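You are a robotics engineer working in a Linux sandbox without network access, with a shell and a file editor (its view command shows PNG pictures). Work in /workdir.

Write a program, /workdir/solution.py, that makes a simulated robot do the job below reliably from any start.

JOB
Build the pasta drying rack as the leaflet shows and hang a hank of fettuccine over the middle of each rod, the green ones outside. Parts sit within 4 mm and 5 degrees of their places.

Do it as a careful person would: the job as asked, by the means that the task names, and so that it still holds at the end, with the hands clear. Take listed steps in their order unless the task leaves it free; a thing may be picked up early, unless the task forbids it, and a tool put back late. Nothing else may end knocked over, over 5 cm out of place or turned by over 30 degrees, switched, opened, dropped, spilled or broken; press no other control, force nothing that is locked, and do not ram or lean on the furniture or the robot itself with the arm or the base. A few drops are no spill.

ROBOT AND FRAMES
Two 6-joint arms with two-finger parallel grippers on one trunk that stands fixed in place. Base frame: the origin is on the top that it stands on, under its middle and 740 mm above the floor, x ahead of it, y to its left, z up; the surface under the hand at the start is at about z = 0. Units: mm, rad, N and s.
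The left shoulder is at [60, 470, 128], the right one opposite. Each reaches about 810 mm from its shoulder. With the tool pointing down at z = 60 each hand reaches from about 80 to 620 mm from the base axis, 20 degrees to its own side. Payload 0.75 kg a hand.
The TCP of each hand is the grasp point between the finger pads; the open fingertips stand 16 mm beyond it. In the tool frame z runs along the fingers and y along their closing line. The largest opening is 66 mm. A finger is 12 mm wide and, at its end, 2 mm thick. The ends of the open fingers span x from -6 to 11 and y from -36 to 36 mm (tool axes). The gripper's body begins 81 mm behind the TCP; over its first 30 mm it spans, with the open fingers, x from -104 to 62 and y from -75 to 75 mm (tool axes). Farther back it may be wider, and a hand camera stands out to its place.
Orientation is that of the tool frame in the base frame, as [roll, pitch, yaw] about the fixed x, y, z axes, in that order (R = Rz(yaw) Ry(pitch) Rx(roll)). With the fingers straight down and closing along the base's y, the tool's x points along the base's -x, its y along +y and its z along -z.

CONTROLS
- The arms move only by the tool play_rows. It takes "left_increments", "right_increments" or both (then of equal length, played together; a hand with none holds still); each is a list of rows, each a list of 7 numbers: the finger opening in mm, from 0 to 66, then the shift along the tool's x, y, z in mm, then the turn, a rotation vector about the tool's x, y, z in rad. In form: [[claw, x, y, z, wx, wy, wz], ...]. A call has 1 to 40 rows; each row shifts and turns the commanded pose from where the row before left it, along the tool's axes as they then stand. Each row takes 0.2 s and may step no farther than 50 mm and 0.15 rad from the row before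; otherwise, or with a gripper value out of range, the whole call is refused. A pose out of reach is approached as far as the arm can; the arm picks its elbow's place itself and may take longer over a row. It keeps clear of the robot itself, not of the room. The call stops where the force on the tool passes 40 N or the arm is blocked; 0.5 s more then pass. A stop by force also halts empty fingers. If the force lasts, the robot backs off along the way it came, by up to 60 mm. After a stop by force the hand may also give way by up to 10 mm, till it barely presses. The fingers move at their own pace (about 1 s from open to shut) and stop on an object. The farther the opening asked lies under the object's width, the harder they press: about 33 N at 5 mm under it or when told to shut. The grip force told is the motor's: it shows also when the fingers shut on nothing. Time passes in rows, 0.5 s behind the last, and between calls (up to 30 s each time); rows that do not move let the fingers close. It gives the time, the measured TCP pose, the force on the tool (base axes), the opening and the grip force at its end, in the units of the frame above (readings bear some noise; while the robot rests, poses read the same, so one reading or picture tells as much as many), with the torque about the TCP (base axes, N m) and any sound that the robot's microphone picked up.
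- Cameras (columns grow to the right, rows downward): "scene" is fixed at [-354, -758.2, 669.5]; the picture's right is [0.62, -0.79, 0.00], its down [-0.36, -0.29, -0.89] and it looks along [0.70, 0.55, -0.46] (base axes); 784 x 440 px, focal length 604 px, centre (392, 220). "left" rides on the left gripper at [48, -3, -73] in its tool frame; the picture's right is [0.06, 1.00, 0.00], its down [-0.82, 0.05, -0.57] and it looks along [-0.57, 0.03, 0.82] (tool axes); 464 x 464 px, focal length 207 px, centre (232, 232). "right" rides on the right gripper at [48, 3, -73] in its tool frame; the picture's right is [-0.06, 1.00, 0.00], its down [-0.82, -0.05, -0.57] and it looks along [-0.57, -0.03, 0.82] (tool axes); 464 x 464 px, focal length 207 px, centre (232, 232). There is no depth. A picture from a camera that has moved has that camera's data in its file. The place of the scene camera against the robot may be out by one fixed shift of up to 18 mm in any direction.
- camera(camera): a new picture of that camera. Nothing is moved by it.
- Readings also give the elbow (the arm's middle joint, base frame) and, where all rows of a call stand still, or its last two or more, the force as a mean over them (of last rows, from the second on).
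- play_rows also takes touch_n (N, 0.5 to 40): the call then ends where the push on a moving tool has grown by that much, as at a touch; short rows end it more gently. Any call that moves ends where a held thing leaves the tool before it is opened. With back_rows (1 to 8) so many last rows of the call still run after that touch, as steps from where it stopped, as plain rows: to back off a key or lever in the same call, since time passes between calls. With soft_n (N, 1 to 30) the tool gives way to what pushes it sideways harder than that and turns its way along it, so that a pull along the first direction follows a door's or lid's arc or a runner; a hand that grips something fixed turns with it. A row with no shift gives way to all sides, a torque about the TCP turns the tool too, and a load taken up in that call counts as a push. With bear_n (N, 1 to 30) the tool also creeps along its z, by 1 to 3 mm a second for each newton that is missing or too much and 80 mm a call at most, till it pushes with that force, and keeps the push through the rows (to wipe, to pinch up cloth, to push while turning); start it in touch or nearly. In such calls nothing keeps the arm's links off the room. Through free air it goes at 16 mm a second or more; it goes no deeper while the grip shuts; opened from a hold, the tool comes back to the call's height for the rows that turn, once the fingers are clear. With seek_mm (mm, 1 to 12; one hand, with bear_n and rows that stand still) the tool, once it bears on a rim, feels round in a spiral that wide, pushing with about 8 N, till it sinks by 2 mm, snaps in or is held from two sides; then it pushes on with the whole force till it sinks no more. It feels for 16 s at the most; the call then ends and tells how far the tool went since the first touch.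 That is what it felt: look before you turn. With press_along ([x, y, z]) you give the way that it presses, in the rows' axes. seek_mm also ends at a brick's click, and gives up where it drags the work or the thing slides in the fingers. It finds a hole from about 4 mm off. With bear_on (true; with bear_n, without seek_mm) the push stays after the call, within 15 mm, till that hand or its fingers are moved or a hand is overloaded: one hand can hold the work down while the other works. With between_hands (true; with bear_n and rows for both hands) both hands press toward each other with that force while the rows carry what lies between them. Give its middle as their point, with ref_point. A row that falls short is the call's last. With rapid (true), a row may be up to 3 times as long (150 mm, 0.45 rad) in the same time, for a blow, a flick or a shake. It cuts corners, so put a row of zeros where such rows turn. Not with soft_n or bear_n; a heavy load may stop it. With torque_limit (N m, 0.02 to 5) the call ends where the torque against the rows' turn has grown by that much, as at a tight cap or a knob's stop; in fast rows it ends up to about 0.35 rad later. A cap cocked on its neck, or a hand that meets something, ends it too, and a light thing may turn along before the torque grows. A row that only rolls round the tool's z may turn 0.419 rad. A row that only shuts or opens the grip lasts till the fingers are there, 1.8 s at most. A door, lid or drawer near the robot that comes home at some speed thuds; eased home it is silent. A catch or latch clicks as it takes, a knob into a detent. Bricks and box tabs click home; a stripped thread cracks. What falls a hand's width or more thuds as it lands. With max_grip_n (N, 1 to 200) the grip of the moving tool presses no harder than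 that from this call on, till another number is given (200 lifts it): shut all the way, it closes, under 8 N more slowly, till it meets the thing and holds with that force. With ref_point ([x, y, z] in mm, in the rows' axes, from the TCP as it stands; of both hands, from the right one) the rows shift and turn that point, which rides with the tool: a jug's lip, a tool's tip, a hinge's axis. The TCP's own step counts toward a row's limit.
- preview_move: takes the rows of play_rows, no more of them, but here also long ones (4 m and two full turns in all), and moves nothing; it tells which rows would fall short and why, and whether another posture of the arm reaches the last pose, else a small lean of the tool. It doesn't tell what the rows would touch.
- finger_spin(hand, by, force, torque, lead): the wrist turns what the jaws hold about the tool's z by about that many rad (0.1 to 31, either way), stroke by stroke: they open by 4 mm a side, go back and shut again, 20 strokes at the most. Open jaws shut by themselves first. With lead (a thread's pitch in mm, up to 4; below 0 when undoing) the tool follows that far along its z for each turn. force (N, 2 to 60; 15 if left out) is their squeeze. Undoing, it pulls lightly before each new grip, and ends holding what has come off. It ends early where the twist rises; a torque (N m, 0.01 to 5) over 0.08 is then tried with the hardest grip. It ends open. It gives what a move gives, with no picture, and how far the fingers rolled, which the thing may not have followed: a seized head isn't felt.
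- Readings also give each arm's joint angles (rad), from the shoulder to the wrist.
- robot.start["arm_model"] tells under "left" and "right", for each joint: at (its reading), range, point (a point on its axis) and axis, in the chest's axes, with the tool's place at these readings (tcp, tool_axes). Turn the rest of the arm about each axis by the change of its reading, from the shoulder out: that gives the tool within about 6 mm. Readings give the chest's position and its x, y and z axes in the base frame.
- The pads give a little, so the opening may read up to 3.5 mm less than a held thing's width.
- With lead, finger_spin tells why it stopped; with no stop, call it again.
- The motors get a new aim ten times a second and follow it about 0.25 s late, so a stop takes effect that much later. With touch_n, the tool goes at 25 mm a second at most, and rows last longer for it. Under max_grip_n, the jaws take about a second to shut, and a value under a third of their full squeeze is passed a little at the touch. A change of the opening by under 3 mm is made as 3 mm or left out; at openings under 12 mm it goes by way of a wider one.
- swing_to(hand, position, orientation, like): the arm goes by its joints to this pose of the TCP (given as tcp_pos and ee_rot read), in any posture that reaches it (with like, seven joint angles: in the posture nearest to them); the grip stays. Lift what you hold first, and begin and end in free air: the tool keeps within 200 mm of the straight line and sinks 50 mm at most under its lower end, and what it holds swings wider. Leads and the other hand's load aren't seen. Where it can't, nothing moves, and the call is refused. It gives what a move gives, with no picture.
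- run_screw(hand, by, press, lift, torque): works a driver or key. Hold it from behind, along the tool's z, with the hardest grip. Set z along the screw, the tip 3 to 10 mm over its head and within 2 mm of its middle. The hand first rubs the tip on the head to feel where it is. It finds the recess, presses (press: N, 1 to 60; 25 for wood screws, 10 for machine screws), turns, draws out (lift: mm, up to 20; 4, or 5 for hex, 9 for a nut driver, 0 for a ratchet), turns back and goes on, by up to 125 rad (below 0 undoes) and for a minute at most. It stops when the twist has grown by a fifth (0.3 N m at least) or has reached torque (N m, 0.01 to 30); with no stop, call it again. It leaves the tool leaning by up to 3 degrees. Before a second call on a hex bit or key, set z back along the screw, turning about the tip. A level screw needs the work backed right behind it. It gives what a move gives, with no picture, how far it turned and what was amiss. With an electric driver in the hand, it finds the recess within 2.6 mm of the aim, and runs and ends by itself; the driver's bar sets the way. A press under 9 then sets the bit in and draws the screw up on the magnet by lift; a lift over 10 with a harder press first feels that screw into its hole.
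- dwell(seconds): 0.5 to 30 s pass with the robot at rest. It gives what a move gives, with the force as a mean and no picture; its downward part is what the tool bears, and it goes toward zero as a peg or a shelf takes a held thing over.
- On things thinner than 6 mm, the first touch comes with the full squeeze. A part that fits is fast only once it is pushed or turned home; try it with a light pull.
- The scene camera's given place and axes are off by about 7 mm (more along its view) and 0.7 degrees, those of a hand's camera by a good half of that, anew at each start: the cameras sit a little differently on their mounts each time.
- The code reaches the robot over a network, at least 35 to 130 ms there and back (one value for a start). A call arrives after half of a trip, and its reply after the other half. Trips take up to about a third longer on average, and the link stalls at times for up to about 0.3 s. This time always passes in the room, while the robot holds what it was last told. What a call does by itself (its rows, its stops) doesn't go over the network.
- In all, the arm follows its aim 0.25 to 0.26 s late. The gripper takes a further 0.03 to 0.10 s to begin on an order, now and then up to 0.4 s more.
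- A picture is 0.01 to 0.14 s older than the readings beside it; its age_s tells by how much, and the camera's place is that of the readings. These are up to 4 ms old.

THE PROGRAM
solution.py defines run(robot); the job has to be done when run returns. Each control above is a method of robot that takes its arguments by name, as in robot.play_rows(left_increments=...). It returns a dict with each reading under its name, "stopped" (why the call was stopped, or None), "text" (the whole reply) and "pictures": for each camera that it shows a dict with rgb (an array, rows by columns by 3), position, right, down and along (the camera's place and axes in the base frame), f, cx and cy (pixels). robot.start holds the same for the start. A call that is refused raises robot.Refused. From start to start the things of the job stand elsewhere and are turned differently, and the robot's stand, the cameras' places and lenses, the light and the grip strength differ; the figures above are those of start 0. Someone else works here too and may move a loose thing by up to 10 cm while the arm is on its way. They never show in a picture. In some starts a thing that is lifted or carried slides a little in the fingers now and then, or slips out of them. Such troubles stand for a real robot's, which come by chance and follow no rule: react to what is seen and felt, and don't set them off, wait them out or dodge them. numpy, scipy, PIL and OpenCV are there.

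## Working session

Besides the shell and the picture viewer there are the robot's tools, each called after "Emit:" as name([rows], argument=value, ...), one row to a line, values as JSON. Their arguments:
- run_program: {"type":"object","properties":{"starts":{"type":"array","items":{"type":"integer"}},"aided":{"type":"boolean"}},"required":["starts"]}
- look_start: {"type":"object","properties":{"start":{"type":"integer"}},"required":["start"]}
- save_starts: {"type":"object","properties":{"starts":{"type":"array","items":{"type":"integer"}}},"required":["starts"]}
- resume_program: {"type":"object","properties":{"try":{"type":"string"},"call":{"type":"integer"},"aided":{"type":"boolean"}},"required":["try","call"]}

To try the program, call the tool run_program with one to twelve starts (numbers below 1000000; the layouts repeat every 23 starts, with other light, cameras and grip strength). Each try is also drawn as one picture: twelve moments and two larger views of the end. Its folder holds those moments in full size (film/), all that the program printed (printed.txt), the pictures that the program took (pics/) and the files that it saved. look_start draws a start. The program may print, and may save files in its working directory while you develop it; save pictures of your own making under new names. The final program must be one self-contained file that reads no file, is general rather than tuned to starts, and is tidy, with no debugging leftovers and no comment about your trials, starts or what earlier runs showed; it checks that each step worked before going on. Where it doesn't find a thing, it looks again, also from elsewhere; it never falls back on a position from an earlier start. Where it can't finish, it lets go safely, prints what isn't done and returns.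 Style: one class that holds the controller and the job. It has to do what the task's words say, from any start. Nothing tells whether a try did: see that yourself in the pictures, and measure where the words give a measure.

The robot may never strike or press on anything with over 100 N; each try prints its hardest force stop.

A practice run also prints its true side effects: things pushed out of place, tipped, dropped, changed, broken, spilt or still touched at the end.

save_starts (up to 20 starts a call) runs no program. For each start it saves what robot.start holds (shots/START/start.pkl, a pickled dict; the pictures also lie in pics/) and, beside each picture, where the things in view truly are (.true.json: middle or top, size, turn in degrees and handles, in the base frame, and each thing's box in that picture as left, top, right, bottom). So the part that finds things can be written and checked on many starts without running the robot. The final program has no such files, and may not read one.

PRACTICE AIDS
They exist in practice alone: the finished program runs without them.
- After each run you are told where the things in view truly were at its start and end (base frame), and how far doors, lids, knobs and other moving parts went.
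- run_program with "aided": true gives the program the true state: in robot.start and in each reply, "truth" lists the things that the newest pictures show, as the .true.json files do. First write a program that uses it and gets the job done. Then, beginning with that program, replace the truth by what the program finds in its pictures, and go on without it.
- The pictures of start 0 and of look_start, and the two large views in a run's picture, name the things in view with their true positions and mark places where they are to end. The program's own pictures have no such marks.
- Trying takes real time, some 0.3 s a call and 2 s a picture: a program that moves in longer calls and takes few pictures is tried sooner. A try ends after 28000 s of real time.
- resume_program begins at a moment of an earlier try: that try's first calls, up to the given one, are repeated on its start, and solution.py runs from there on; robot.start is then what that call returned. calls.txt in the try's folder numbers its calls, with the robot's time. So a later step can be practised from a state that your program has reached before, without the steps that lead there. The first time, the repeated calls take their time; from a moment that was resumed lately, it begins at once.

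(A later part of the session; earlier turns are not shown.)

```bash
cd /workdir && cat src/d_core.py
```

```text
# ---------------------------------------------------------------- the job

PATIENCE = 30  # steps that may pass without headway; a bump counts as five more


class Trouble(Exception):
    """A step did not go as it should."""


class RackBuilder:
    """Holds the estimate of the scene, drives the arms and does the job."""

    OFFSET_SD = np.array([1.3, 0.8, 0.8, 2.7, 2.2, 3.5]) * DEG
    FLEX = np.array([0, 0, 0, 8, 8, 0]) / 1000
    FLEX_SD = np.array([0, 1.5, 3, 8, 8, 0]) / 1000
    SLACK_SD = np.array([0.002, 0.002, 0.002, 0.004, 0.003, 0.004])
    MOUNT_SD = np.array([3.5, 4, 5, 0.005, 0.005, 0.005])
    SAG = np.array([0, 2.2, 2.6, 9.7, 1.7, 0]) / 1000
    FRICTION = np.array([2.2, 3.8, 2.8, 2.2, 3.6, 2.6]) / 1000
    LOAD_FRICTION = np.array([0, 1.2, 1.2, 0, 0, 0]) / 1000
    REVERSAL = np.array([0.7, 2, 2.5, 3, 3, 3]) / 1000

    def __init__(self, robot):
        self.robot = robot
        self.random = np.random.default_rng(0)
        self.hands = [self.make_hand(name, robot.start) for name in ("left", "right")]
        self.read(robot.start)
        for hand in self.hands:
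            hand.aim = hand.measured_at = hand.reading
            hand.command = hand.reading - 0.75 * self.SAG * gravity_torques(hand.shoulder, hand.reading)
        self.clear_estimate()

    def make_hand(self, name, start):
        joints = start["arm_model"][name]
        sign = np.sign(joints["axis"][0][2])
        return Record(name=name, shoulder=np.add(start["chest position"], joints["point"][1]),
                      signs=np.array([sign, 1, 1, sign, 1, sign]), claw=66.0, load=None, grip=None, shifts=0,
                      given_mount=inverse(self.reported_pose(name, start)) @ camera_pose(start["pictures"][name]),
                      focus=0 * Z, way=np.zeros(6), rest=np.zeros(6))

    def other(self, hand):
        return self.hands[hand is self.hands[0]]

    # ------------------------------------------------------------ the estimate

    def clear_estimate(self):
        """Knows nothing of the scene. Till it is surveyed, the hands stay high and away from the back."""
        self.covariance = np.zeros((0, 0))
        for hand in self.hands:
            hand.errors, hand.mount = np.outer((0, 1, 0), self.FLEX), hand.given_mount
            hand.slot = self.add_states(np.diag(np.r_[self.OFFSET_SD, self.FLEX_SD, self.SLACK_SD, self.MOUNT_SD] ** 2))
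        self.eyes = [Record(pose=np.eye(4), slot=self.add_states(np.zeros((6, 6)))) for _ in range(4)]
        self.parts, self.steps, self.base, self.target = [], [], None, None
        self.floor, self.fences, self.patience = 200.0, WALLS, PATIENCE

    def add_states(self, covariance):
        n = len(self.covariance)
        self.covariance = np.pad(self.covariance, (0, len(covariance)))
        self.covariance[n:, n:] = covariance
        return np.arange(n, len(self.covariance))

    def add_part(self, kind, T, covariance, ground=None):
        part = Record(kind=kind, shape=MODELS[kind], holder=None, seat=None, quality=None, lost=False, finder=None,
                      origin=T, searches=0, failures=0, bad_grips=[], slot=self.add_states(np.zeros((6, 6))))
        self.parts.append(part)
        self.reset(part, T, covariance, ground=ground)
        return part

    def reset(self, part, T, covariance, holder=None, ground=None):
        """Starts a part's estimate anew at pose T, fixed to a hand, to another part or to the room."""
        if part.holder:
            part.holder.load = None
        if part.seat:
            part.seat.part = None
        if holder:
            holder.load = part
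        part.holder, part.ground, part.seat, part.doubts, part.lift, part.checked = holder, ground, None, 0, LIFT, False
        part.pose = inverse(self.frame(part)) @ T
        self.transform(part.slot, np.zeros((6, 6)), covariance)

    @staticmethod
    def lodge(part, seat, to_stay):
        """Notes that a part sits in a seat, to stay there or to be lifted out again."""
        part.lift = FITS[part.kind].rise
        if to_stay:
            part.seat, seat.part = seat, part

    def transform(self, slot, J, noise):
        """Maps the errors of six states by J and adds noise to them."""
        self.covariance[slot] = J @ self.covariance[slot]
        self.covariance[:, slot] = self.covariance[:, slot] @ J.T
        self.covariance[np.ix_(slot, slot)] += noise

    def loosen(self, part, covariance):
        self.transform(part.slot, np.eye(6), covariance)

    def jostle(self):
        """Allows for the rack having been nudged, and for its parts having shifted within their play."""
        self.loosen(self.base, spread(self.base.pose, 0.6, 0, 0, 0.15))
        for part in self.parts:
            if part.seat:
                fit, home = FITS[part.kind], part.seat.home
                pivot = adjoint(shift(fit.pivot))
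                part.pose = part.pose @ motion(np.clip(0.15 * twist_between(part.pose, home), -0.6, 0.6))
                self.transform(part.slot, 0.85 * np.eye(6), 0.28 * pivot @ fit.slack @ pivot.T)

    @staticmethod
    def reported_pose(name, reply):
        return pose(Rotation.from_euler("xyz", reply[name + "_ee_rot"]).as_matrix(), reply[name + "_tcp_pos"])

    def read(self, reply):
        """Takes from a reply the fingers' openings, and the joint angles that give the tools' poses.
        A pose tells little of the joints of a stretched arm, so those are taken as they read."""
        for hand in self.hands:
            hand.width = reply[hand.name + "_gripper_width"]
            q = np.delete(reply[hand.name + "_joint angles"], 2) * hand.signs
            for _ in range(2 if q[2] > 0.3 else 0):
                miss = twist_between(forward(hand.shoulder, q), self.reported_pose(hand.name, reply))
                q = q + np.linalg.solve(tool_twists(hand.shoulder, q), miss)
            hand.reading = q

    @staticmethod
    def slack_kept(hand, q):
        """The share of each joint's slack, as last measured, that still holds in posture q."""
        return np.exp(-np.abs(q - hand.measured_at) / 0.3 - norm(q - hand.measured_at) / 0.8)

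    def age_slack(self, hand):
        keep = 0.97 * self.slack_kept(hand, hand.reading)
        hand.errors[2] *= keep
        self.transform(hand.slot[12:18], np.diag(keep), np.diag((1 - keep ** 2) * self.SLACK_SD ** 2))
        hand.measured_at = hand.reading

    def joint_error(self, hand, q):
        return (hand.errors[0] + hand.errors[1] * gravity_torques(hand.shoulder, q)
                + hand.errors[2] * self.slack_kept(hand, q))

    def joints(self, hand):
        return hand.reading + self.joint_error(hand, hand.reading)

    def tool(self, hand):
        return forward(hand.shoulder, self.joints(hand))

    def camera(self, hand):
        return self.tool(hand) @ hand.mount

    def frame(self, part):
        return self.tool(part.holder) if part.holder else self.where(part.ground) if part.ground else np.eye(4)

    def where(self, part):
        return self.frame(part) @ part.pose

    def tool_jacobian(self, hand):
        twists = joint_twists(hand.shoulder, self.joints(hand))
        J = np.zeros((6, len(self.covariance)))
        J[:, hand.slot[:18]] = np.hstack([twists, twists * gravity_torques(hand.shoulder, hand.reading), twists])
        return J

    def camera_jacobian(self, hand):
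        J = self.tool_jacobian(hand)
        J[:, hand.slot[18:]] = adjoint(self.camera(hand))
        return J

    def part_jacobian(self, part):
        J = (self.tool_jacobian(part.holder) if part.holder else self.part_jacobian(part.ground) if part.ground
             else np.zeros((6, len(self.covariance))))
        J[:, part.slot] = adjoint(self.where(part))
        return J

    def sight_jacobian(self, hand, part):
        """How the states move a part, in its own axes, against a hand's camera."""
        return adjoint(inverse(self.where(part))) @ (self.part_jacobian(part) - self.camera_jacobian(hand))

    def update(self, A, fit, floor):
        """Kalman update by an edge fit; A maps the states to the fitted twist."""
        damping = np.linalg.inv(np.eye(6) + fit.information @ floor)
        information, evidence = damping @ fit.information, damping @ fit.evidence
        PA = self.covariance @ A.T
        gain = PA @ np.linalg.inv(np.eye(6) + information @ A @ PA)
        step = gain @ evidence
        self.covariance -= gain @ information @ PA.T
        self.covariance = (self.covariance + self.covariance.T) / 2
        for hand in self.hands:
            hand.errors += step[hand.slot[:18]].reshape(3, 6)
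            hand.mount = hand.mount @ motion(step[hand.slot[18:]])
        for thing in self.parts + self.eyes:
            thing.pose = thing.pose @ motion(step[thing.slot])

    def add_eye(self, hand):
        """Keeps a camera's present pose among the states, so that later pictures correct it too."""
        eye = Record(pose=self.camera(hand), slot=self.eyes.pop(0).slot)
        J = adjoint(inverse(eye.pose)) @ self.camera_jacobian(hand)
        self.covariance[eye.slot] = J @ self.covariance
        self.covariance[:, eye.slot] = self.covariance @ J.T
        self.eyes.append(eye)
        return eye

    # ------------------------------------------------------------ looking

    def mask_robot(self, view, hand):
        """Marks in the view's depth image what the hand's own fingers and the other arm hide."""
        balls = moved(inverse(view.eye.pose), self.arm_balls(self.other(hand)))
        cells = np.stack(np.meshgrid(*[np.arange(1.5, n, 4) for n in view.size]), -1)
        rays = unit(np.dstack([(cells - view.centre) / view.f, np.ones(cells.shape[:2])])).astype(np.float32)
        along = rays @ balls[:, :3].T.astype(np.float32)
        inside = np.square(balls[:, 3] + 1) + np.square(along) - np.square(balls[:, :3]).sum(1)
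        reach = np.where((inside > 0) & (along > 0), along - np.sqrt(np.abs(inside)), np.inf).min(-1)
        depth = cv2.erode((reach * rays[..., 2]).astype(np.float32), np.ones((2, 2)))
        view.depth = cv2.resize(depth, tuple(view.size.tolist()), interpolation=cv2.INTER_NEAREST)
        for hull in FINGER_HULLS:
            for side in (1, -1):
                points = apply(inverse(hand.mount), (hull + Y * hand.width / 2) * [1, side, 1])
                outline = cv2.convexHull(np.rint(project(view, points)).astype(np.int32))
                cv2.fillConvexPoly(view.depth, outline, 0)
                cv2.polylines(view.depth, [outline], True, 0, 5)
        rail = project(view, apply(inverse(hand.mount), np.array([17.0, 0, -75])))
        view.depth[max(int(rail[1]) - 12, 380):] = 0

    def fit_fingers(self, view, hand):
        """Finds where the camera sits on the hand from the outline of the empty fingers."""
        ends = FINGER_EDGES + Y * hand.width / 2
        edges = [(edge, [Z, -Z], False) for edge in np.vstack([ends, ends * [1, -1, 1]])]
        shape = model([box((0, 1), (0, 1), (0, 1))], edges)
        M = inverse(hand.mount)
        A = np.zeros((6, len(self.covariance)))
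        A[:, hand.slot[18:]] = -adjoint(hand.mount)
        fit = fit_edges(view, shape, M, A @ self.covariance @ A.T)
        if fit and fit.quality > 0.5:
            self.update(A, fit, np.diag([0.3, 0.1, 0.3, 0.003, 0.003, 0.003]) ** 2)

    def occluders(self, part, camera):
        back = inverse(camera)
        T = self.where(part)
        solids = []
        for thing in self.parts:
            if thing is not part and not thing.lost:
                U = self.where(thing)
                sight, at = T[:3, 3] - camera[:3, 3], U[:3, 3] - camera[:3, 3]
                aside = at - sight * np.clip(at @ sight / (sight @ sight), 0, 1)
                if norm(aside) < thing.shape.radius + part.shape.radius:
                    solids.append((thing.shape.boxes, back @ U))
        return solids

    def leeway(self, part, far=False):
        """How a part may have moved unseen: slid down or turned in the fingers, slid along its rod,
        or been nudged where it lies."""
        if part.holder:
            J = adjoint(inverse(part.pose) @ shift(8 * Z))
            down = np.r_[self.tool(part.holder)[2, :3] * [1, 0, 1], 0 * Z]
            slide = np.diag(np.square([2.5, 0.5, 2.5, 1.5 * DEG, (15 if far else 5) * DEG, DEG]))
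            return J @ (slide + np.outer(down, down) * (13 if far else 4) ** 2) @ J.T
        if part.seat and part.kind.endswith("hank"):
            return np.diag(np.square([9, 2, 1, 2 * DEG, DEG, DEG]))
        if part.kind not in FITS:
            return spread(self.where(part), 5, 0, 0, 2)
        return spread(self.where(part), 4, 2, 2.5, 3)

    def measure(self, view, hand, part):
        """Fits one part to a view and, if the fit is good, updates the estimate by it. A part
        that is held or fits poorly is fitted again as if it had moved."""
        camera, A = self.camera(hand), self.sight_jacobian(hand, part)
        M, doubt, others = inverse(camera) @ self.where(part), A @ self.covariance @ A.T, self.occluders(part, camera)
        vague = np.trace(doubt[:3, :3]) > 14 ** 2
        fit = None if vague and part.kind in FITS else fit_edges(view, part.shape, M, doubt, others)
        if fit is None or fit.count < (30 if vague else 12):
            return
        leeways = [self.leeway(part)] if part.holder or (fit.quality < 0.75 and fit.count >= 30) else []
        if part.holder is hand or (part.holder and fit.count >= 45):
            leeways.append(self.leeway(part, far=True))
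        margin = max(0.07, 0.5 / np.sqrt(fit.count)) if part.holder else 0.14
        for leeway in leeways:
            again = fit.quality < 0.9 and fit_edges(view, part.shape, M, doubt + leeway, others)
            if again and again.quality - 0.006 * again.surprise > max(fit.quality + margin, 0.62):
                self.loosen(part, leeway)
                fit = again
        view.fits.append((part, fit))
        if fit.edges > 1:
            part.quality = np.average([fit.quality, 0.75], weights=[fit.count, 15])
            part.doubts = 0 if fit.quality > 0.7 else part.doubts + (fit.quality < 0.5 and fit.count >= 25)
        if fit.quality >= 0.55:
            sight = apply(M, fit.points).mean(0) @ M[:3, :3]
            level, turn = MODEL_ERRORS.get(part.kind, (0.1, 0.001))
            floor = np.diag(np.repeat([level, turn], 3) ** 2)
            floor[:3, :3] += np.outer(sight, sight) * (0.05 if part.holder is hand else 0.25 / part.shape.girth) ** 2
            self.update(A, fit, floor)

    def look(self, hand, calibrate=False):
        """Takes a picture with a hand's camera and fits all known parts to it, sure ones first."""
        view = make_view(self.robot.camera(camera=hand.name)["pictures"][hand.name])
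        for either in self.hands:
            self.age_slack(either)
        if calibrate:
            self.fit_fingers(view, hand)
        view.eye = self.add_eye(hand)
        self.mask_robot(view, hand)
        for part in self.parts:
            part.quality = None
            if part.holder:
                self.loosen(part, np.diag(np.repeat([0.1, 0.001], 3) ** 2))
        self.measure_all(view, hand, self.parts)
        for holder in self.hands:
            if holder.load and (holder.load.quality or 1) < 0.58 and holder.shifts < 5:
                self.search_in_hand(view, hand, holder)
        return view

    def search_in_hand(self, view, hand, holder):
        """Looks for a held part that has slid or turned far between the fingers; the step must then be planned anew."""
        part, tool = holder.load, self.tool(holder)
        gripped = nearest_twin(part.kind, tool @ inverse(holder.grip.tool), self.where(part))
        solids = [(other.shape.boxes, self.where(other)) for other in self.parts if not (other is part or other.lost)]
        found = search_between_pads(part.kind, view, solids, gripped, tool @ shift(8 * Z), self.random)
        holder.shifts += 1
        if found.quality > 0.68:
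            self.reset(part, found.pose, self.leeway(part), holder)
            self.measure(view, hand, part)
        raise Trouble(f"the {part.kind} is not seen as it was in the fingers")

    def measure_all(self, view, hand, parts):
        """Till the base has tied the two arms' frames together, each hand measures only what it has found."""
        for part in sorted(parts, key=lambda part: (part.doubts, part.kind != "base", -part.shape.radius)):
            known = self.steps or (part.ground or part).finder is hand
            if known and not part.lost and norm((self.where(part) - view.eye.pose)[:3, 3]) < 520:
                self.measure(view, hand, part)

    # ------------------------------------------------------------ clearance

    def arm_balls(self, hand):
        q = self.joints(hand)
        return np.vstack([link_balls(hand.shoulder, q), foot_balls(hand.shoulder),
                          moved(forward(hand.shoulder, q), gripper_balls(hand.width))])

    def solids(self, but=()):
        """What the arms keep clear of. What is lost from sight may still stand where it stood;
        while the leaflet's place is unsure, that may be anywhere at the back of the table."""
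        known = [part for part in self.parts if not part.lost or part.ground or part.kind in GROUNDS]
        back = [] if self.steps and any(part.kind == "leaflet" for part in known) else [BACK_OF_TABLE]
        return self.fences + back + [(part.shape.boxes, self.where(part)) for part in known
                                     if all(part is not other for other in but)]

    def clearance_test(self, hand, opening, solids, carried=None, alone=False):
        """A function that gives the arm's least gap to the room in a posture."""
        own = gripper_balls(opening)
        if carried is not None:
            own = np.vstack([own, carried])
        other = self.other(hand)
        robot = np.vstack([TRUNK_BALLS, foot_balls(other.shoulder) if alone else self.arm_balls(other)])
        foot = foot_balls(hand.shoulder)

        def gap(q):
            tool = moved(forward(hand.shoulder, q), own)
            balls = np.vstack([tool, link_balls(hand.shoulder, q)])
            return min(gap_to_solids(balls, solids), (tool[:, 2] - tool[:, 3]).min() - self.floor,
                       gap_between(balls, robot) - 12, gap_between(tool, foot))
        return gap

    def clearance_now(self, hand):
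        load = hand.load
        return self.clearance_test(hand, max(hand.claw, hand.width), self.solids(but=[load]),
                                   moved(load.pose, part_balls(load.shape)) if load else None)

    def route(self, hand, goal):
        """A collision-free way in joint space from where the arm is to the goal, or None."""
        start, gap = self.joints(hand), self.clearance_now(hand)
        reach = np.array([550, 550, 400, 200, 220, 120])
        ends = [(q, min(gap(q), 22) - 2) for q in (start, goal)]
        known = {}

        def free(a, b):
            key = a.tobytes() + b.tobytes()
            if key not in known:
                path = np.linspace(a, b, int(norm((b - a) * reach) / 18) + 2)
                order = np.argsort(np.arange(len(path)) * 0.618 % 1)
                known[key] = all(gap(q) > min([20] + [g + 0.12 * norm((q - end) * reach) for end, g in ends])
                                 for q in path[order])
            return known[key]

        def raised(q, by):
            T = forward(hand.shoulder, q)
            straight_up, drawn_out = (solve(hand.shoulder, shift(400 * by * way) @ T)
                                      for way in (Z, T[:3, 2] * [-1, -1, 0]))
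            return [q] if not by else [up for up in (straight_up, q - by * np.eye(6)[1], drawn_out) if up is not None]

        lifts = (0, 0.1, 0.2, 0.35, 0.5, 0.7)
        for a, b in sorted(((a, b) for a in lifts for b in lifts), key=sum):
            for first in raised(start, a):
                for last in raised(goal, b):
                    if free(start, first) and free(last, goal) and free(first, last):
                        return [first, last, goal]
        for _ in range(300):
            first, last = (np.clip(q + self.random.normal(size=6) * 0.3 - 0.3 * np.eye(6)[1], JOINT_LOW, JOINT_HIGH)
                           for q in (start, goal))
            if free(start, first) and free(last, goal) and free(first, last):
                return [first, last, goal]
        return None

    # ------------------------------------------------------------ moving

    def play(self, hand, commands, **options):
        """Sends joint commands, one a row, as the tool's steps between them."""
        for i in range(0, len(commands), 40):
            poses = [forward(hand.shoulder, q) for q in [hand.command, *commands[i:i + 40]]]
            rows = [[float(hand.claw), *twist_between(A, B).tolist()] for A, B in zip(poses, poses[1:])]
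            reply = self.robot.play_rows(**{hand.name + "_increments": rows}, **options)
            hand.command = np.array(commands[i:i + 40][-1])
            self.read(reply)
            if reply["stopped"] or "out of reach" in reply["text"]:
                hand.command = hand.aim = hand.reading
                self.patience -= 5 * any(word in (reply["stopped"] or "") for word in ("force", "blocked"))
                raise Trouble(f"the {hand.name} arm was stopped: {reply['stopped'] or 'out of reach'}")
            if hand.load and not hand.claw and not self.grips(hand):
                raise Trouble(f"the {hand.load.kind} has left the {hand.name} hand")

    @staticmethod
    def grips(hand):
        return -5 < hand.width - hand.grip.width < 4

    def lead(self, hand, q):
        """How far the command must be ahead of the joints, against their sag and friction."""
        torque = gravity_torques(hand.shoulder, q)
        return (self.FRICTION + self.LOAD_FRICTION * np.abs(torque)) * hand.way - self.SAG * torque

    def follow(self, hand, path, pace, free=True):
        """Moves through true joint angles at `pace` mm a row. What the arm falls short by in
        free air is added to the next commands."""
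        corners, way_length = [hand.command], norm(path[-1] - self.joints(hand))
        for q in path:
            wanted = q - self.joint_error(hand, q)
            hand.rest = hand.rest * np.exp(-norm(wanted + hand.rest - hand.aim) / 0.7)
            hand.way = np.clip(hand.way + (wanted + hand.rest - hand.aim) / self.REVERSAL, -1, 1)
            hand.aim = wanted + hand.rest
            corners.append(hand.aim + self.lead(hand, wanted))
        fine = np.vstack([np.linspace(a, b, int(np.abs(b - a).max() / 0.03) + 2) for a, b in zip(corners, corners[1:])])
        poses = [forward(hand.shoulder, q) for q in fine]
        steps = [twist_between(A, B) for A, B in zip(poses, poses[1:])]
        length = np.r_[0, np.cumsum([max(norm(s[:3]), 300 * norm(s[3:]), 200 * np.abs(dq).max(), 1e-9)
                                     for s, dq in zip(steps, np.diff(fine, axis=0))])]
        rows = int(length[-1] / pace) + 1
        strides = np.r_[0.35, 0.7, np.ones(rows - 1), 0.6, 0.3] if rows > 2 else np.ones(rows)
        marks = np.cumsum(strides) / strides.sum() * length[-1]
        self.play(hand, np.array([np.interp(marks, length, column) for column in fine.T]).T)
        if free:
            tip = shift(apply(hand.load.pose, hand.focus) if hand.load else 0 * Z)
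            twists = adjoint(inverse(tip)) @ tool_twists(hand.shoulder, wanted)
            miss = np.clip(twists @ (wanted - hand.reading), *np.outer((-1, 1), np.repeat([6, 0.02], 3)))
            gains = np.repeat([0.45 if way_length > 0.15 else 0.75, 0.2], 3)
            hand.rest = hand.rest + np.linalg.solve(twists, gains * miss)

    def travel(self, hand, goal):
        """Moves to a posture by a clear way; tells whether there is one."""
        path = self.route(hand, goal)
        if path:
            self.follow(hand, path, 30 if hand.load else 40)
        return bool(path)

    def glide(self, hand, T, pace=14.0, free=True):
        """Moves the tool in a straight line to pose T."""
        start = self.tool(hand)
        twist = twist_between(start, T)
        count = int(norm(twist[:3]) / 15) + 1
        path = [solve(hand.shoulder, start @ motion(twist * (i + 1) / count), 0.04) for i in range(count)]
        if path[-1] is None:
            raise Trouble(f"the {hand.name} arm cannot reach its aim")
        self.follow(hand, [q for q in path if q is not None], pace, free)

    def settle(self, hand, T, tolerance, tries=3):
        """Glides to T and corrects until the tool is within the tolerance. If it stays short
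        of T, the fingertips have met something, and it eases off."""
        rest = hand.rest
        for _ in range(tries):
            self.glide(hand, T)
            miss = twist_between(T, self.tool(hand))
            if norm(miss[:3]) < tolerance and norm(miss[3:]) < DEG:
                return
        if miss[2] < -tolerance:
            hand.rest = rest
            self.glide(hand, T @ shift((miss[2] - 1.5) * Z), free=False)

    def set_fingers(self, hand, opening, **options):
        hand.claw = opening
        self.play(hand, [hand.command], **options)

    def bend_elbow(self, hand):
        """A nearly straight elbow might fold the wrong way in rows, so that arm is raised by its joints."""
        if hand.reading[2] < 0.4:
            q = hand.reading + [0, -0.6, 0.75, 0, -0.15, 0]
            T = forward(hand.shoulder, q)
            self.read(self.robot.swing_to(hand=hand.name, position=T[:3, 3].tolist(),
                                          orientation=Rotation.from_matrix(T[:3, :3]).as_euler("xyz").tolist(),
                                          like=np.insert(q * hand.signs, 2, 0).tolist()))
            hand.command, hand.aim = q, hand.reading

    def withdraw(self, hand, height):
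        """Takes a hand out of the work as far as the way is clear: an empty one backwards,
        and then straight up to that height."""
        gap, T, path = self.clearance_now(hand), self.tool(hand), []
        least = min(gap(self.joints(hand)), 4) - 2
        for step, count in ((-10 * T[:3, 2], 0 if hand.load or least >= 2 else 4), (10 * Z, 30)):
            for _ in range(count):
                q = solve(hand.shoulder, shift(step) @ T)
                if q is None or gap(q) < least or T[2, 3] > height:
                    break
                T = shift(step) @ T
                path.append(q)
        if path:
            self.follow(hand, path, 16)

    # ------------------------------------------------------------ the two arms

    @staticmethod
    def swept_balls(hand, postures, opening=66.0):
        grippers = [moved(forward(hand.shoulder, q), gripper_balls(opening)) for q in postures]
        return np.vstack(grippers + [link_balls(hand.shoulder, q) for q in postures])

    def park(self, hand):
        q = np.array([-0.25 * np.sign(hand.shoulder[1]), -0.55, 1.75, 0, 1.5, 0])
        if norm(self.joints(hand) - q) > 0.15 and not self.travel(hand, q):
            raise Trouble(f"the {hand.name} arm cannot get out of the way")

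    def make_way(self, hand, postures):
        """Parks the other arm if it stands near any of this arm's coming postures."""
        if gap_between(self.swept_balls(hand, postures), self.arm_balls(self.other(hand))) < 25:
            self.park(self.other(hand))

    def go(self, hand, q):
        """Travels to a posture, with the other arm parked first if it bars the way."""
        self.make_way(hand, [q])
        if not self.travel(hand, q):
            self.park(self.other(hand))
            if not self.travel(hand, q):
                raise Trouble(f"there is no clear way for the {hand.name} arm")
```

```bash
cd /workdir && cat src/e_find.py src/f_plan.py
```

```text
    # ------------------------------------------------------------ finding things

    def overlook(self, hand, point, reach, views, beside=0 * Z):
        """Looks down on a point from about that far, from a side unlike those of the earlier
        views and at right angles to the direction `beside`, and adds the new view to them."""
        options, ranges = [], (1, 1.2, max(1.3, 280 / reach))
        for azimuth, lean, far in product(np.arange(0, 360, 15) * DEG, (5, 15, 25, 40), ranges):
            T = pose(rot_z(azimuth) @ rot_y((180 - lean) * DEG), point) @ shift(-reach * far * Z)
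            q = solve(hand.shoulder, T)
            if q is not None:
                side = unit((T @ hand.mount)[:3, 3] - point)
                alike = sum(np.exp(-(norm(side - unit(view.eye.pose[:3, 3] - point)) / 0.4) ** 2) for view in views)
                cost = strain(q) + abs(lean - 15) / 40 + 2 * far + 2 * alike - 2 * norm(np.cross(side, beside)[2])
                options.append((cost + 0.2 * self.random.random(), q))
        self.park(self.other(hand))
        hand.claw = 66.0
        gap = self.clearance_now(hand)
        clear = (q for _, q in sorted(options, key=lambda option: option[0]) if gap(q) > 22)
        if not any(self.travel(hand, q) for q in islice(clear, 4)):
            raise Trouble(f"the {hand.name} camera cannot get a view")
        views.append(self.look(hand, calibrate=True))

    def sight(self, hand, part, T, view):
        """Takes in that the hand's last view shows a part at what the estimate takes for pose T."""
        information = np.diag(np.repeat([5, 1.6 * DEG], 3) ** -2.0)
        fit = Record(information=information, evidence=information @ twist_between(self.where(part), T))
        self.update(self.sight_jacobian(hand, part), fit, np.zeros((6, 6)))
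        part.lost, part.finder = False, hand
        self.measure_all(view, hand, [part])

    def add_level_part(self, kind, T):
        """Adds a thing that stands on the table, somewhere about pose T."""
        turn, height = OUTLINES[kind].rests[0]
        T = level_pose([*T[:2, 3], height], T[:3, 0] * [1, 1, 0]) @ pose(turn)
        return self.add_part(kind, T, spread(T, 60, 0.4, 0.1, 15))

    @staticmethod
    def lie_over(ground, points):
        return (np.abs(apply(inverse(ground.pose), points)[..., :2]) < OUTLINES[ground.kind].half[:2]).all()

    def ground_at(self, T):
        """The base or tray that a part at pose T lies on, if any."""
        for part in self.parts:
            if part.kind in GROUNDS and not part.lost and self.lie_over(part, T[:3, 3]):
                return part
        return None

    def vacancies(self, part):
        """The seats that a part may have fallen into; a hank may land on any rod."""
        return [seat for seat in self.seats()
                if seat.kind.split()[-1] == part.kind.split()[-1] and (seat.part is None or seat.part is part)
                and all(support.part for support in seat.supports)]

    def seat_holding(self, part, T):
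        """The seat that holds a part at pose T, if any."""
        for seat in self.vacancies(part):
            goal = self.seat_pose(seat)
            aside = apply(inverse(goal), T[:3, 3]) / [60 if part.kind.endswith("hank") else 8, 8, 8]
            if norm(aside) < 1 and turn_between(part.kind, goal, nearest_twin(part.kind, T, goal)) < 10 * DEG:
                return seat
        return None

    def recognise(self, part, views, reach, least=SURE):
        """Searches the views for a part, and starts its estimate anew where it is found."""
        last = self.where(part)
        part.lost = True
        known = [(BOARD if other is self.base else other.shape.boxes, self.where(other))
                 for other in self.parts if not other.lost and other.ground is not part]
        members = [(other.kind, other.pose) for other in self.parts if other.seat and part is self.base]
        if members:
            found = search_rack([("base", np.eye(4)), *members], views, known, last, reach, self.random)
        elif part.kind == "leaflet":
            found = search_leaflet(views, known, last[:3, 3], reach, self.random)
        else:
            seated = [self.seat_pose(seat) for seat in self.vacancies(part)]
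            found = search(part.kind, views, known, last, reach, self.random, seated)
        if found.merit < least:
            return False
        T = nearest_twin(part.kind, found.pose, last)
        T = level_pose(T[:3, 3], T[:3, 0]) if part.kind == "rod" else T
        part.lost, part.doubts, seat = False, 0, self.seat_holding(part, T)
        if norm(T[:3, 3] - last[:3, 3]) < 4 and turn_between(part.kind, last, T) < 4 * DEG and seat is part.seat:
            return True
        part.bad_grips = []
        if part.kind not in FITS:
            T = level_pose([*T[:2, 3], last[2, 3]], T[:3, 0] * [1, 1, 0]) @ pose(OUTLINES[part.kind].rests[0][0])
            self.reset(part, T, spread(T, 5, 0.4, 0.1, 2))
        elif seat:
            T = nearest_twin(part.kind, T, self.seat_pose(seat))
            self.reset(part, T, spread(T, 3, 2, 2, 2), ground=self.base)
            self.lodge(part, seat, seat.kind == part.kind)
        else:
            self.reset(part, T, spread(T, 3, 3, 3, 3), ground=self.ground_at(T))
        return True

    def find(self, part):
        """Looks for a lost part round its last place from several sides, farther each time."""
        last, ground, seat, small = self.where(part), part.ground, part.seat, part.kind in FITS
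        place = last[:3, 3].copy()
        hands = sorted((hand for hand in self.hands if not hand.load), key=lambda hand: norm(hand.shoulder - place))
        hand, views = hands[-(part.searches == 2)], []
        part.searches += 1
        height = 2 * max(height for _, height in OUTLINES[part.kind].rests) if small and not self.base.lost else 200
        for either in self.hands:
            self.withdraw(either, height + 50)
        self.floor = height
        heights = [self.where(other)[2, 3] for other in self.parts if other.seat and part is self.base]
        place[2] = place[2] if seat else 0.6 * max(heights, default=0)
        for _ in range(3):
            self.overlook(hand, place, 290, views)
        if ground and not ground.lost and ground.doubts > 2:
            raise Trouble(f"the {ground.kind} is not where it was")
        if self.recognise(part, views, 60 + 70 * part.searches, SURE - 0.07 * small) and small:
            self.check_find(hand, part, views, last, ground, seat)
        self.floor = 0.0
        if part.lost:
            raise Trouble(f"a {part.kind} is not to be seen")
        part.searches, riders = 0, [other for other in self.parts if other.ground is part and not other.searches]
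        for rider in riders:
            rider.lost, rider.doubts = False, 0
        self.measure_all(views[-1], hand, [part, *riders])

    def check_find(self, hand, part, views, last, ground, seat):
        """Looks from nearer by at what has been taken for a part. Till that bears it out,
        the part may still be at its last pose, on its ground and in its seat."""
        fences, sure = self.fences, False
        try:
            self.fences = fences + ([(part.shape.boxes, last)] if ground else [])
            for _ in range(2):
                self.overlook(hand, self.where(part)[:3, 3], 170, views)
            sure = self.recognise(part, views[-3:], 15, SURE + 0.06)
        finally:
            self.fences = fences
            if not sure:
                self.reset(part, last, self.leeway(part), ground=ground)
                part.lost = True
                if seat:
                    self.lodge(part, seat, True)

    def survey_tray(self, hand, missing):
        """Finds the tray on a hand's side, and which of its parts lie in their places; so many may be missing."""
        place, views = np.array([330, 0.6 * hand.shoulder[1], 0]), []
        kinds = [kind for kind in KITS if all(part.kind != kind for part in self.parts)]
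        for least in np.linspace(0.95, 0.7, 6):
            self.overlook(hand, place, 300, views)
            fits = [search_tray(kind, views[-1], place, self.random) for kind in kinds]
            found = max(fits, key=lambda fit: fit.merit + fit.kit)
            if found.merit > SURE:
                aimed, place = place, found.pose[:3, 3] * [1, 1, 0]
                if found.kit > least and norm(place - aimed) < 50:
                    break
        else:
            raise Trouble(f"no tray is to be seen on the {hand.name}")
        tray, views = self.add_level_part(found.kind, found.pose), views[-1:]
        self.sight(hand, tray, found.pose, views[0])
        kit = [self.add_part(kind, tray.pose @ shift(at), spread(tray.pose, 1.5, 0.5, 0.7, 1), tray)
               for kind, at in KITS[tray.kind]]
        self.measure_all(views[0], hand, kit)
        for _ in range(3):
            self.overlook(hand, tray.pose[:3, 3], 290, views)
        unseen = sum(not self.recognise(part, views[1:], 0) for part in kit)
        if unseen > missing or not self.recognise(tray, views[1:], 0):
            raise Trouble(f"the pictures of the {tray.kind} do not agree")
        return tray, views[1:]

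    def survey_base(self, hand, place):
        """Finds the base with one hand's camera; the second hand thereby learns the first one's frame."""
        views = []
        if self.base:
            self.base.lost = True
        for count in range(1, 8):
            self.overlook(hand, place, 290, views)
            if count >= 3:
                known = [(part.shape.boxes, self.where(part)) for part in self.parts if not part.lost]
                near = self.base.pose if self.base else shift(place)
                found = search("base", views[-3:], known, near, 200, self.random)
                if found.merit - found.benefit > SURE:
                    self.base = self.base or self.add_level_part("base", found.pose)
                    return self.sight(hand, self.base, nearest_twin("base", found.pose, self.base.pose), views[-1])
        raise Trouble("the base is not to be seen")

    def survey(self, missing):
        """Finds the trays with their parts, the leaflet and the base."""
        self.clear_estimate()
        for hand in self.hands:
            self.bend_elbow(hand)
            self.look(hand, calibrate=True)
        fences, places = list(WALLS), []
        for hand in self.hands:
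            tray, views = self.survey_tray(hand, missing)
            places.append(tray.pose[:3, 3])
            fences.append(fence((150, 900), tray.pose[1, 3] + np.sign(hand.shoulder[1]) * np.array([280, 900]), 70))
            if tray.kind == "pasta tray":
                leaflet = self.add_level_part("leaflet", pose(rot_z(-np.pi / 2), places[-1] + 250 * X))
                if self.recognise(leaflet, views, 130):
                    self.loosen(leaflet, spread(leaflet.pose, 20, 0, 0, 3))
                    self.sight(hand, leaflet, leaflet.pose, views[-1])
        for hand in self.hands[::-1]:
            self.survey_base(hand, self.base.pose[:3, 3] if self.base else np.mean(places, axis=0))
        self.floor, self.fences = 0.0, fences
        self.lay_out_seats()

    # ------------------------------------------------------------ planning

    def lay_out_seats(self):
        """The leaflet's steps, each a list of seats: the places of its parts on the base."""
        def seat(kind, at, *supports):
            return Record(kind=kind, home=shift(at), supports=supports, part=None, redone=0, error=0.0)

        ground = Record(part=self.base)
        posts = [seat("post", (x, 0, 89), ground) for x in (-POST_X, POST_X)]
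        bars = [seat("bar", (post.home[0, 3], 0, 170.5), post) for post in posts]
        rods = [seat("rod", (0, y, 177), *bars) for y in NOTCH_Y]
        self.steps = [posts, bars, rods] + [[seat(kind, (0, rod.home[1, 3], 131), rod) for rod in pair]
                                            for kind, pair in (("yellow hank", rods[1:3]), ("green hank", rods[::3]))]

    def seats(self):
        return [seat for step in self.steps for seat in step]

    def seat_pose(self, seat):
        """Where the part of a seat belongs, given where the parts under it are."""
        home = self.base.pose @ seat.home
        if seat.kind == "post" or any(support.part is None for support in seat.supports):
            return home
        under = [self.where(support.part) for support in seat.supports]
        if seat.kind == "bar":
            return pose(home[:3, :3], apply(under[0], 81.5 * Z))
        if seat.kind == "rod":
            a, b = (apply(T, np.array([0, seat.home[1, 3], 6.7])) for T in under)
            T = level_pose((a + b) / 2, b - a)
        else:
            T = level_pose(under[0][:3, 3], under[0][:3, 0]) @ shift(-HANK_ARCH * Z)
        return T @ shift(X * apply(inverse(T), home[:3, 3])[0] / 2)

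    def choices(self, kind, makeshifts=False):
        return [(hand, grip) for hand in self.hands for grip in GRASPS[kind] if makeshifts or not grip.makeshift]

    @staticmethod
    def stance(hand, grip, T, raised, solids, cost=0.0, **more):
        """A way to hold a part at pose T: the postures there, backed off and raised. None if out of reach."""
        tool, postures = T @ grip.tool, []
        for U in (tool, tool @ shift(-BACK_OFF * Z), raised @ grip.tool):
            postures.append(solve(hand.shoulder, U))
            if postures[-1] is None or np.abs(postures[-1] - postures[0]).max() > 0.9:
                return None
        return Record(hand=hand, grip=grip, pose=T, postures=postures, solids=solids, crowding=None,
                      cost=cost + grip.cost / 2 + 2 * max(map(strain, postures)), **more)

    def crowding(self, stance):
        """A cost for how near a stance comes to other things."""
        if stance.crowding is None:
            there, back, up = stance.postures
            opened, shut = (self.clearance_test(stance.hand, width, stance.solids, alone=True)
                            for width in (stance.grip.opening, stance.grip.width))
            gap = opened(there)
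            if gap > stance.grip.least:
                gap = min(gap, opened(0.6 * there + 0.4 * back), opened(back) - 3, shut((there + up) / 2), shut(up) - 3)
            stance.crowding = 4 * max(1 - gap / 12, 0) ** 2 if gap > stance.grip.least else np.inf
        return stance.crowding

    def picks(self, parts, makeshifts=False):
        found = []
        for part in parts:
            T, solids = self.where(part), self.solids(but=[part])
            for hand, grip in self.choices(part.kind, makeshifts):
                failed = sum(hand is h and grip is g for h, g in part.bad_grips)
                if failed < 3:
                    raised, cost = shift(part.lift * Z) @ T, part.failures + 3 * failed
                    found.append(self.stance(hand, grip, T, raised, solids, cost, part=part))
        return list(filter(None, found))

    def places(self, choices, seat, solids):
        goal, fit, found = self.seat_pose(seat), FITS[seat.kind], []
        for twin, swing in product(twins(seat.kind), fit.swings):
            raised, cost = over(seat.kind, goal, fit.rise, swing) @ twin, np.abs(swing) @ [1.5, 12]
            ends = {drop: over(seat.kind, goal, drop, swing) @ twin for drop in {grip.drop for _, grip in choices}}
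            found += [self.stance(hand, grip, ends[grip.drop], raised, solids, cost, seat=seat, twin=twin, swing=swing)
                      for hand, grip in choices if not grip.makeshift]
        return list(filter(None, found))

    def cheapest(self, picks, places):
        """The cheapest pair of a pick and a place that have the same hand and grip, or None."""
        by_choice, best = {}, None
        for place in places:
            by_choice.setdefault((place.hand.name, id(place.grip)), []).append(place)
        pairs = [Record(pick=pick, place=place,
                        cost=pick.cost + place.cost + 0.3 * (1 - place.pose[2, :3] @ pick.pose[2, :3]))
                 for pick in picks for place in by_choice.get((pick.hand.name, id(pick.grip)), ())]
        for pair in sorted(pairs, key=lambda pair: pair.cost):
            if best and pair.cost >= best.cost:
                break
            for end in (pair.pick, pair.place):
                pair.cost += self.crowding(end) if np.isfinite(pair.cost) else 0
            if pair.cost < (best.cost if best else np.inf):
                best = pair
        return best

    def free_spots(self, kind, solids):
        """Random poses in which a part would rest clear of all else, on the table, the base or a tray."""
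        balls = part_balls(MODELS[kind])
        rests = [(turn @ twin[:3, :3], height) for turn, height in OUTLINES[kind].rests
                 for twin in twins(kind) if not tilt_of(twin)]
        for _ in range(2500):
            turn, height = rests[self.random.integers(len(rests))]
            yaw, x, y = self.random.uniform((0, 130, -520), (2 * np.pi, 500, 420))
            T = pose(rot_z(yaw) @ turn, (x, y, height))
            ground = self.ground_at(T)
            T[2, 3] += (24 if ground is self.base else 4) if ground else 0
            there = moved(shift(7 * Z) @ T, balls)
            if gap_to_solids(there, solids) > 5 and gap_between(there, TRUNK_BALLS) > 30:
                if not ground or self.lie_over(ground, there[:, :3]):
                    yield T

    def usable(self, stances):
        """The cheapest few stances of each sort that have room."""
        sorts = {}
        for s in sorted(stances, key=lambda s: s.cost):
            alike = sorts.setdefault((s.hand.name, s.grip.width, s.grip.depth), [])
            if len(alike) < 12 and np.isfinite(self.crowding(s)):
                alike.append(s)
        return sum(sorts.values(), [])

    def stances_at(self, T, rise, like, solids):
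        """Stances at a stop, in the hands and grips of the stances `like`."""
        found = [self.stance(hand, grip, T, shift(rise * Z) @ T, solids, seat=None) for hand, grip in choices_of(like)]
        return list(filter(None, found))

    def detour(self, picks, seat, solids):
        """The first leg of a way to a seat on which the part is set down and taken anew, or None."""
        picks, places = self.usable(picks), self.usable(self.places(self.choices(seat.kind), seat, solids))
        others = [other for other in self.seats() if other.kind == seat.kind and not other.part and other is not seat]
        stops = [(self.seat_pose(other), other) for other in others]
        stops += [(T, None) for T in self.free_spots(seat.kind, solids)]
        found = []
        for T, other in stops if picks and places else ():
            there = self.places(choices_of(picks), other, solids) if other else self.stances_at(T, LIFT, picks, solids)
            first, rise = self.cheapest(picks, there), FITS[seat.kind].rise if other else LIFT
            second = first and self.cheapest(self.stances_at(T, rise, places, solids), places)
            if second:
                first.cost += second.cost + 2 * (other is None and T[2, 3] > 50)
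                found.append(first)
                if len(found) == 12:
                    break
        return min(found, key=lambda pair: pair.cost, default=None)

    def any_stop(self, picks, kind, solids, above=0):
        """A way to take a part to some free spot, or lying to that far above one, or None."""
        picks = self.usable(picks)
        spots = (shift(above * Z) @ T for T in self.free_spots(kind, solids) if not above or T[2, 3] < 50)
        plans = (self.cheapest(picks, self.stances_at(T, LIFT, picks, solids)) for T in spots)
        return min(islice(filter(None, plans), 12), key=lambda pair: pair.cost, default=None)

    def candidates(self, kind):
        """The loose parts of a kind, and the solids that stay. A part that lies on the base goes first,
        and then one that has strayed from its tray, before the growing rack gets in its way."""
        loose = [part for part in self.parts if part.kind == kind and not (part.seat or part.lost)]
        strays = [part for part in loose
                  if part.ground is self.base or (not part.ground and self.usable(self.picks([part], makeshifts=True)))]
        loose = sorted(strays, key=lambda part: not part.ground)[:1] or loose
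        if not loose:
            for part in self.parts:
                if part.kind == kind:
                    part.searches %= 4
            raise Trouble(f"there is no {kind} left to take")
        return loose, self.solids(but=loose if len(loose) == 1 else ())

    def choose_seat(self, seats):
        """Of a step's open seats, the one that would get hardest to fill after the others,
        or else the one that keeps the rack best in balance."""
        if len(seats) == 1:
            return seats[0]
        kind = seats[0].kind
        parts, solids = self.candidates(kind)
        picks = [self.picks([part]) for part in parts]
        moment = sum(seat.home[1, 3] for seat in self.seats() if seat.part)

        def costs(seat, more):
            places = self.places(self.choices(kind), seat, solids + more)
            return [plan.cost if (plan := self.cheapest(stances, places)) else 30 for stances in picks]

        def urgency(seat):
            others = [(MODELS[kind].boxes, self.seat_pose(other)) for other in seats if other is not seat]
            now = min(costs(seat, []))
            return np.mean(costs(seat, others)) - now + 30 * (now == 30) - abs(moment + seat.home[1, 3]) / 40

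        return max(seats, key=urgency)

    def viewpoint(self, hand, targets, busy, beside):
        """A posture from which the hand's camera sees the target points, clear of the `busy`
        balls, and if it can at right angles to the direction `beside`."""
        middle, options, solids = np.mean(targets, axis=0), [], self.solids()
        for azimuth in np.arange(0, 360, 20) * DEG:
            aligned = abs(unit(beside[:2]) @ [np.cos(azimuth), np.sin(azimuth)])
            for lean, roll, reach in product((30, 45, 60, 75), range(4), (90, 130, 190, 270)):
                R = rot_z(azimuth) @ rot_y((180 - lean) * DEG) @ rot_z(roll * np.pi / 2)
                T = pose(R, middle) @ shift((-0.1 * reach, 0, -reach))
                q = solve(hand.shoulder, T)
                if q is not None:
                    cost = strain(q) + reach / 90 + abs(lean - 55) / 60 + 1.2 * aligned ** 2
                    options.append((cost + 0.15 * norm(q - hand.reading), q, T))
        gap = self.clearance_test(hand, 66, solids, alone=True)
        for _, q, T in sorted(options, key=lambda option: option[0])[:400]:
            eye = (T @ hand.mount)[:3, 3]
            sight = np.vstack([beads(eye, target + 0.15 * (eye - target), 3) for target in targets])
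            if (gap_between(self.swept_balls(hand, [q]), busy) > 30 and gap_between(sight, busy) > 3 and gap(q) > 25
                    and gap_to_solids(sight, solids) > 0):
                return q
        return None
```

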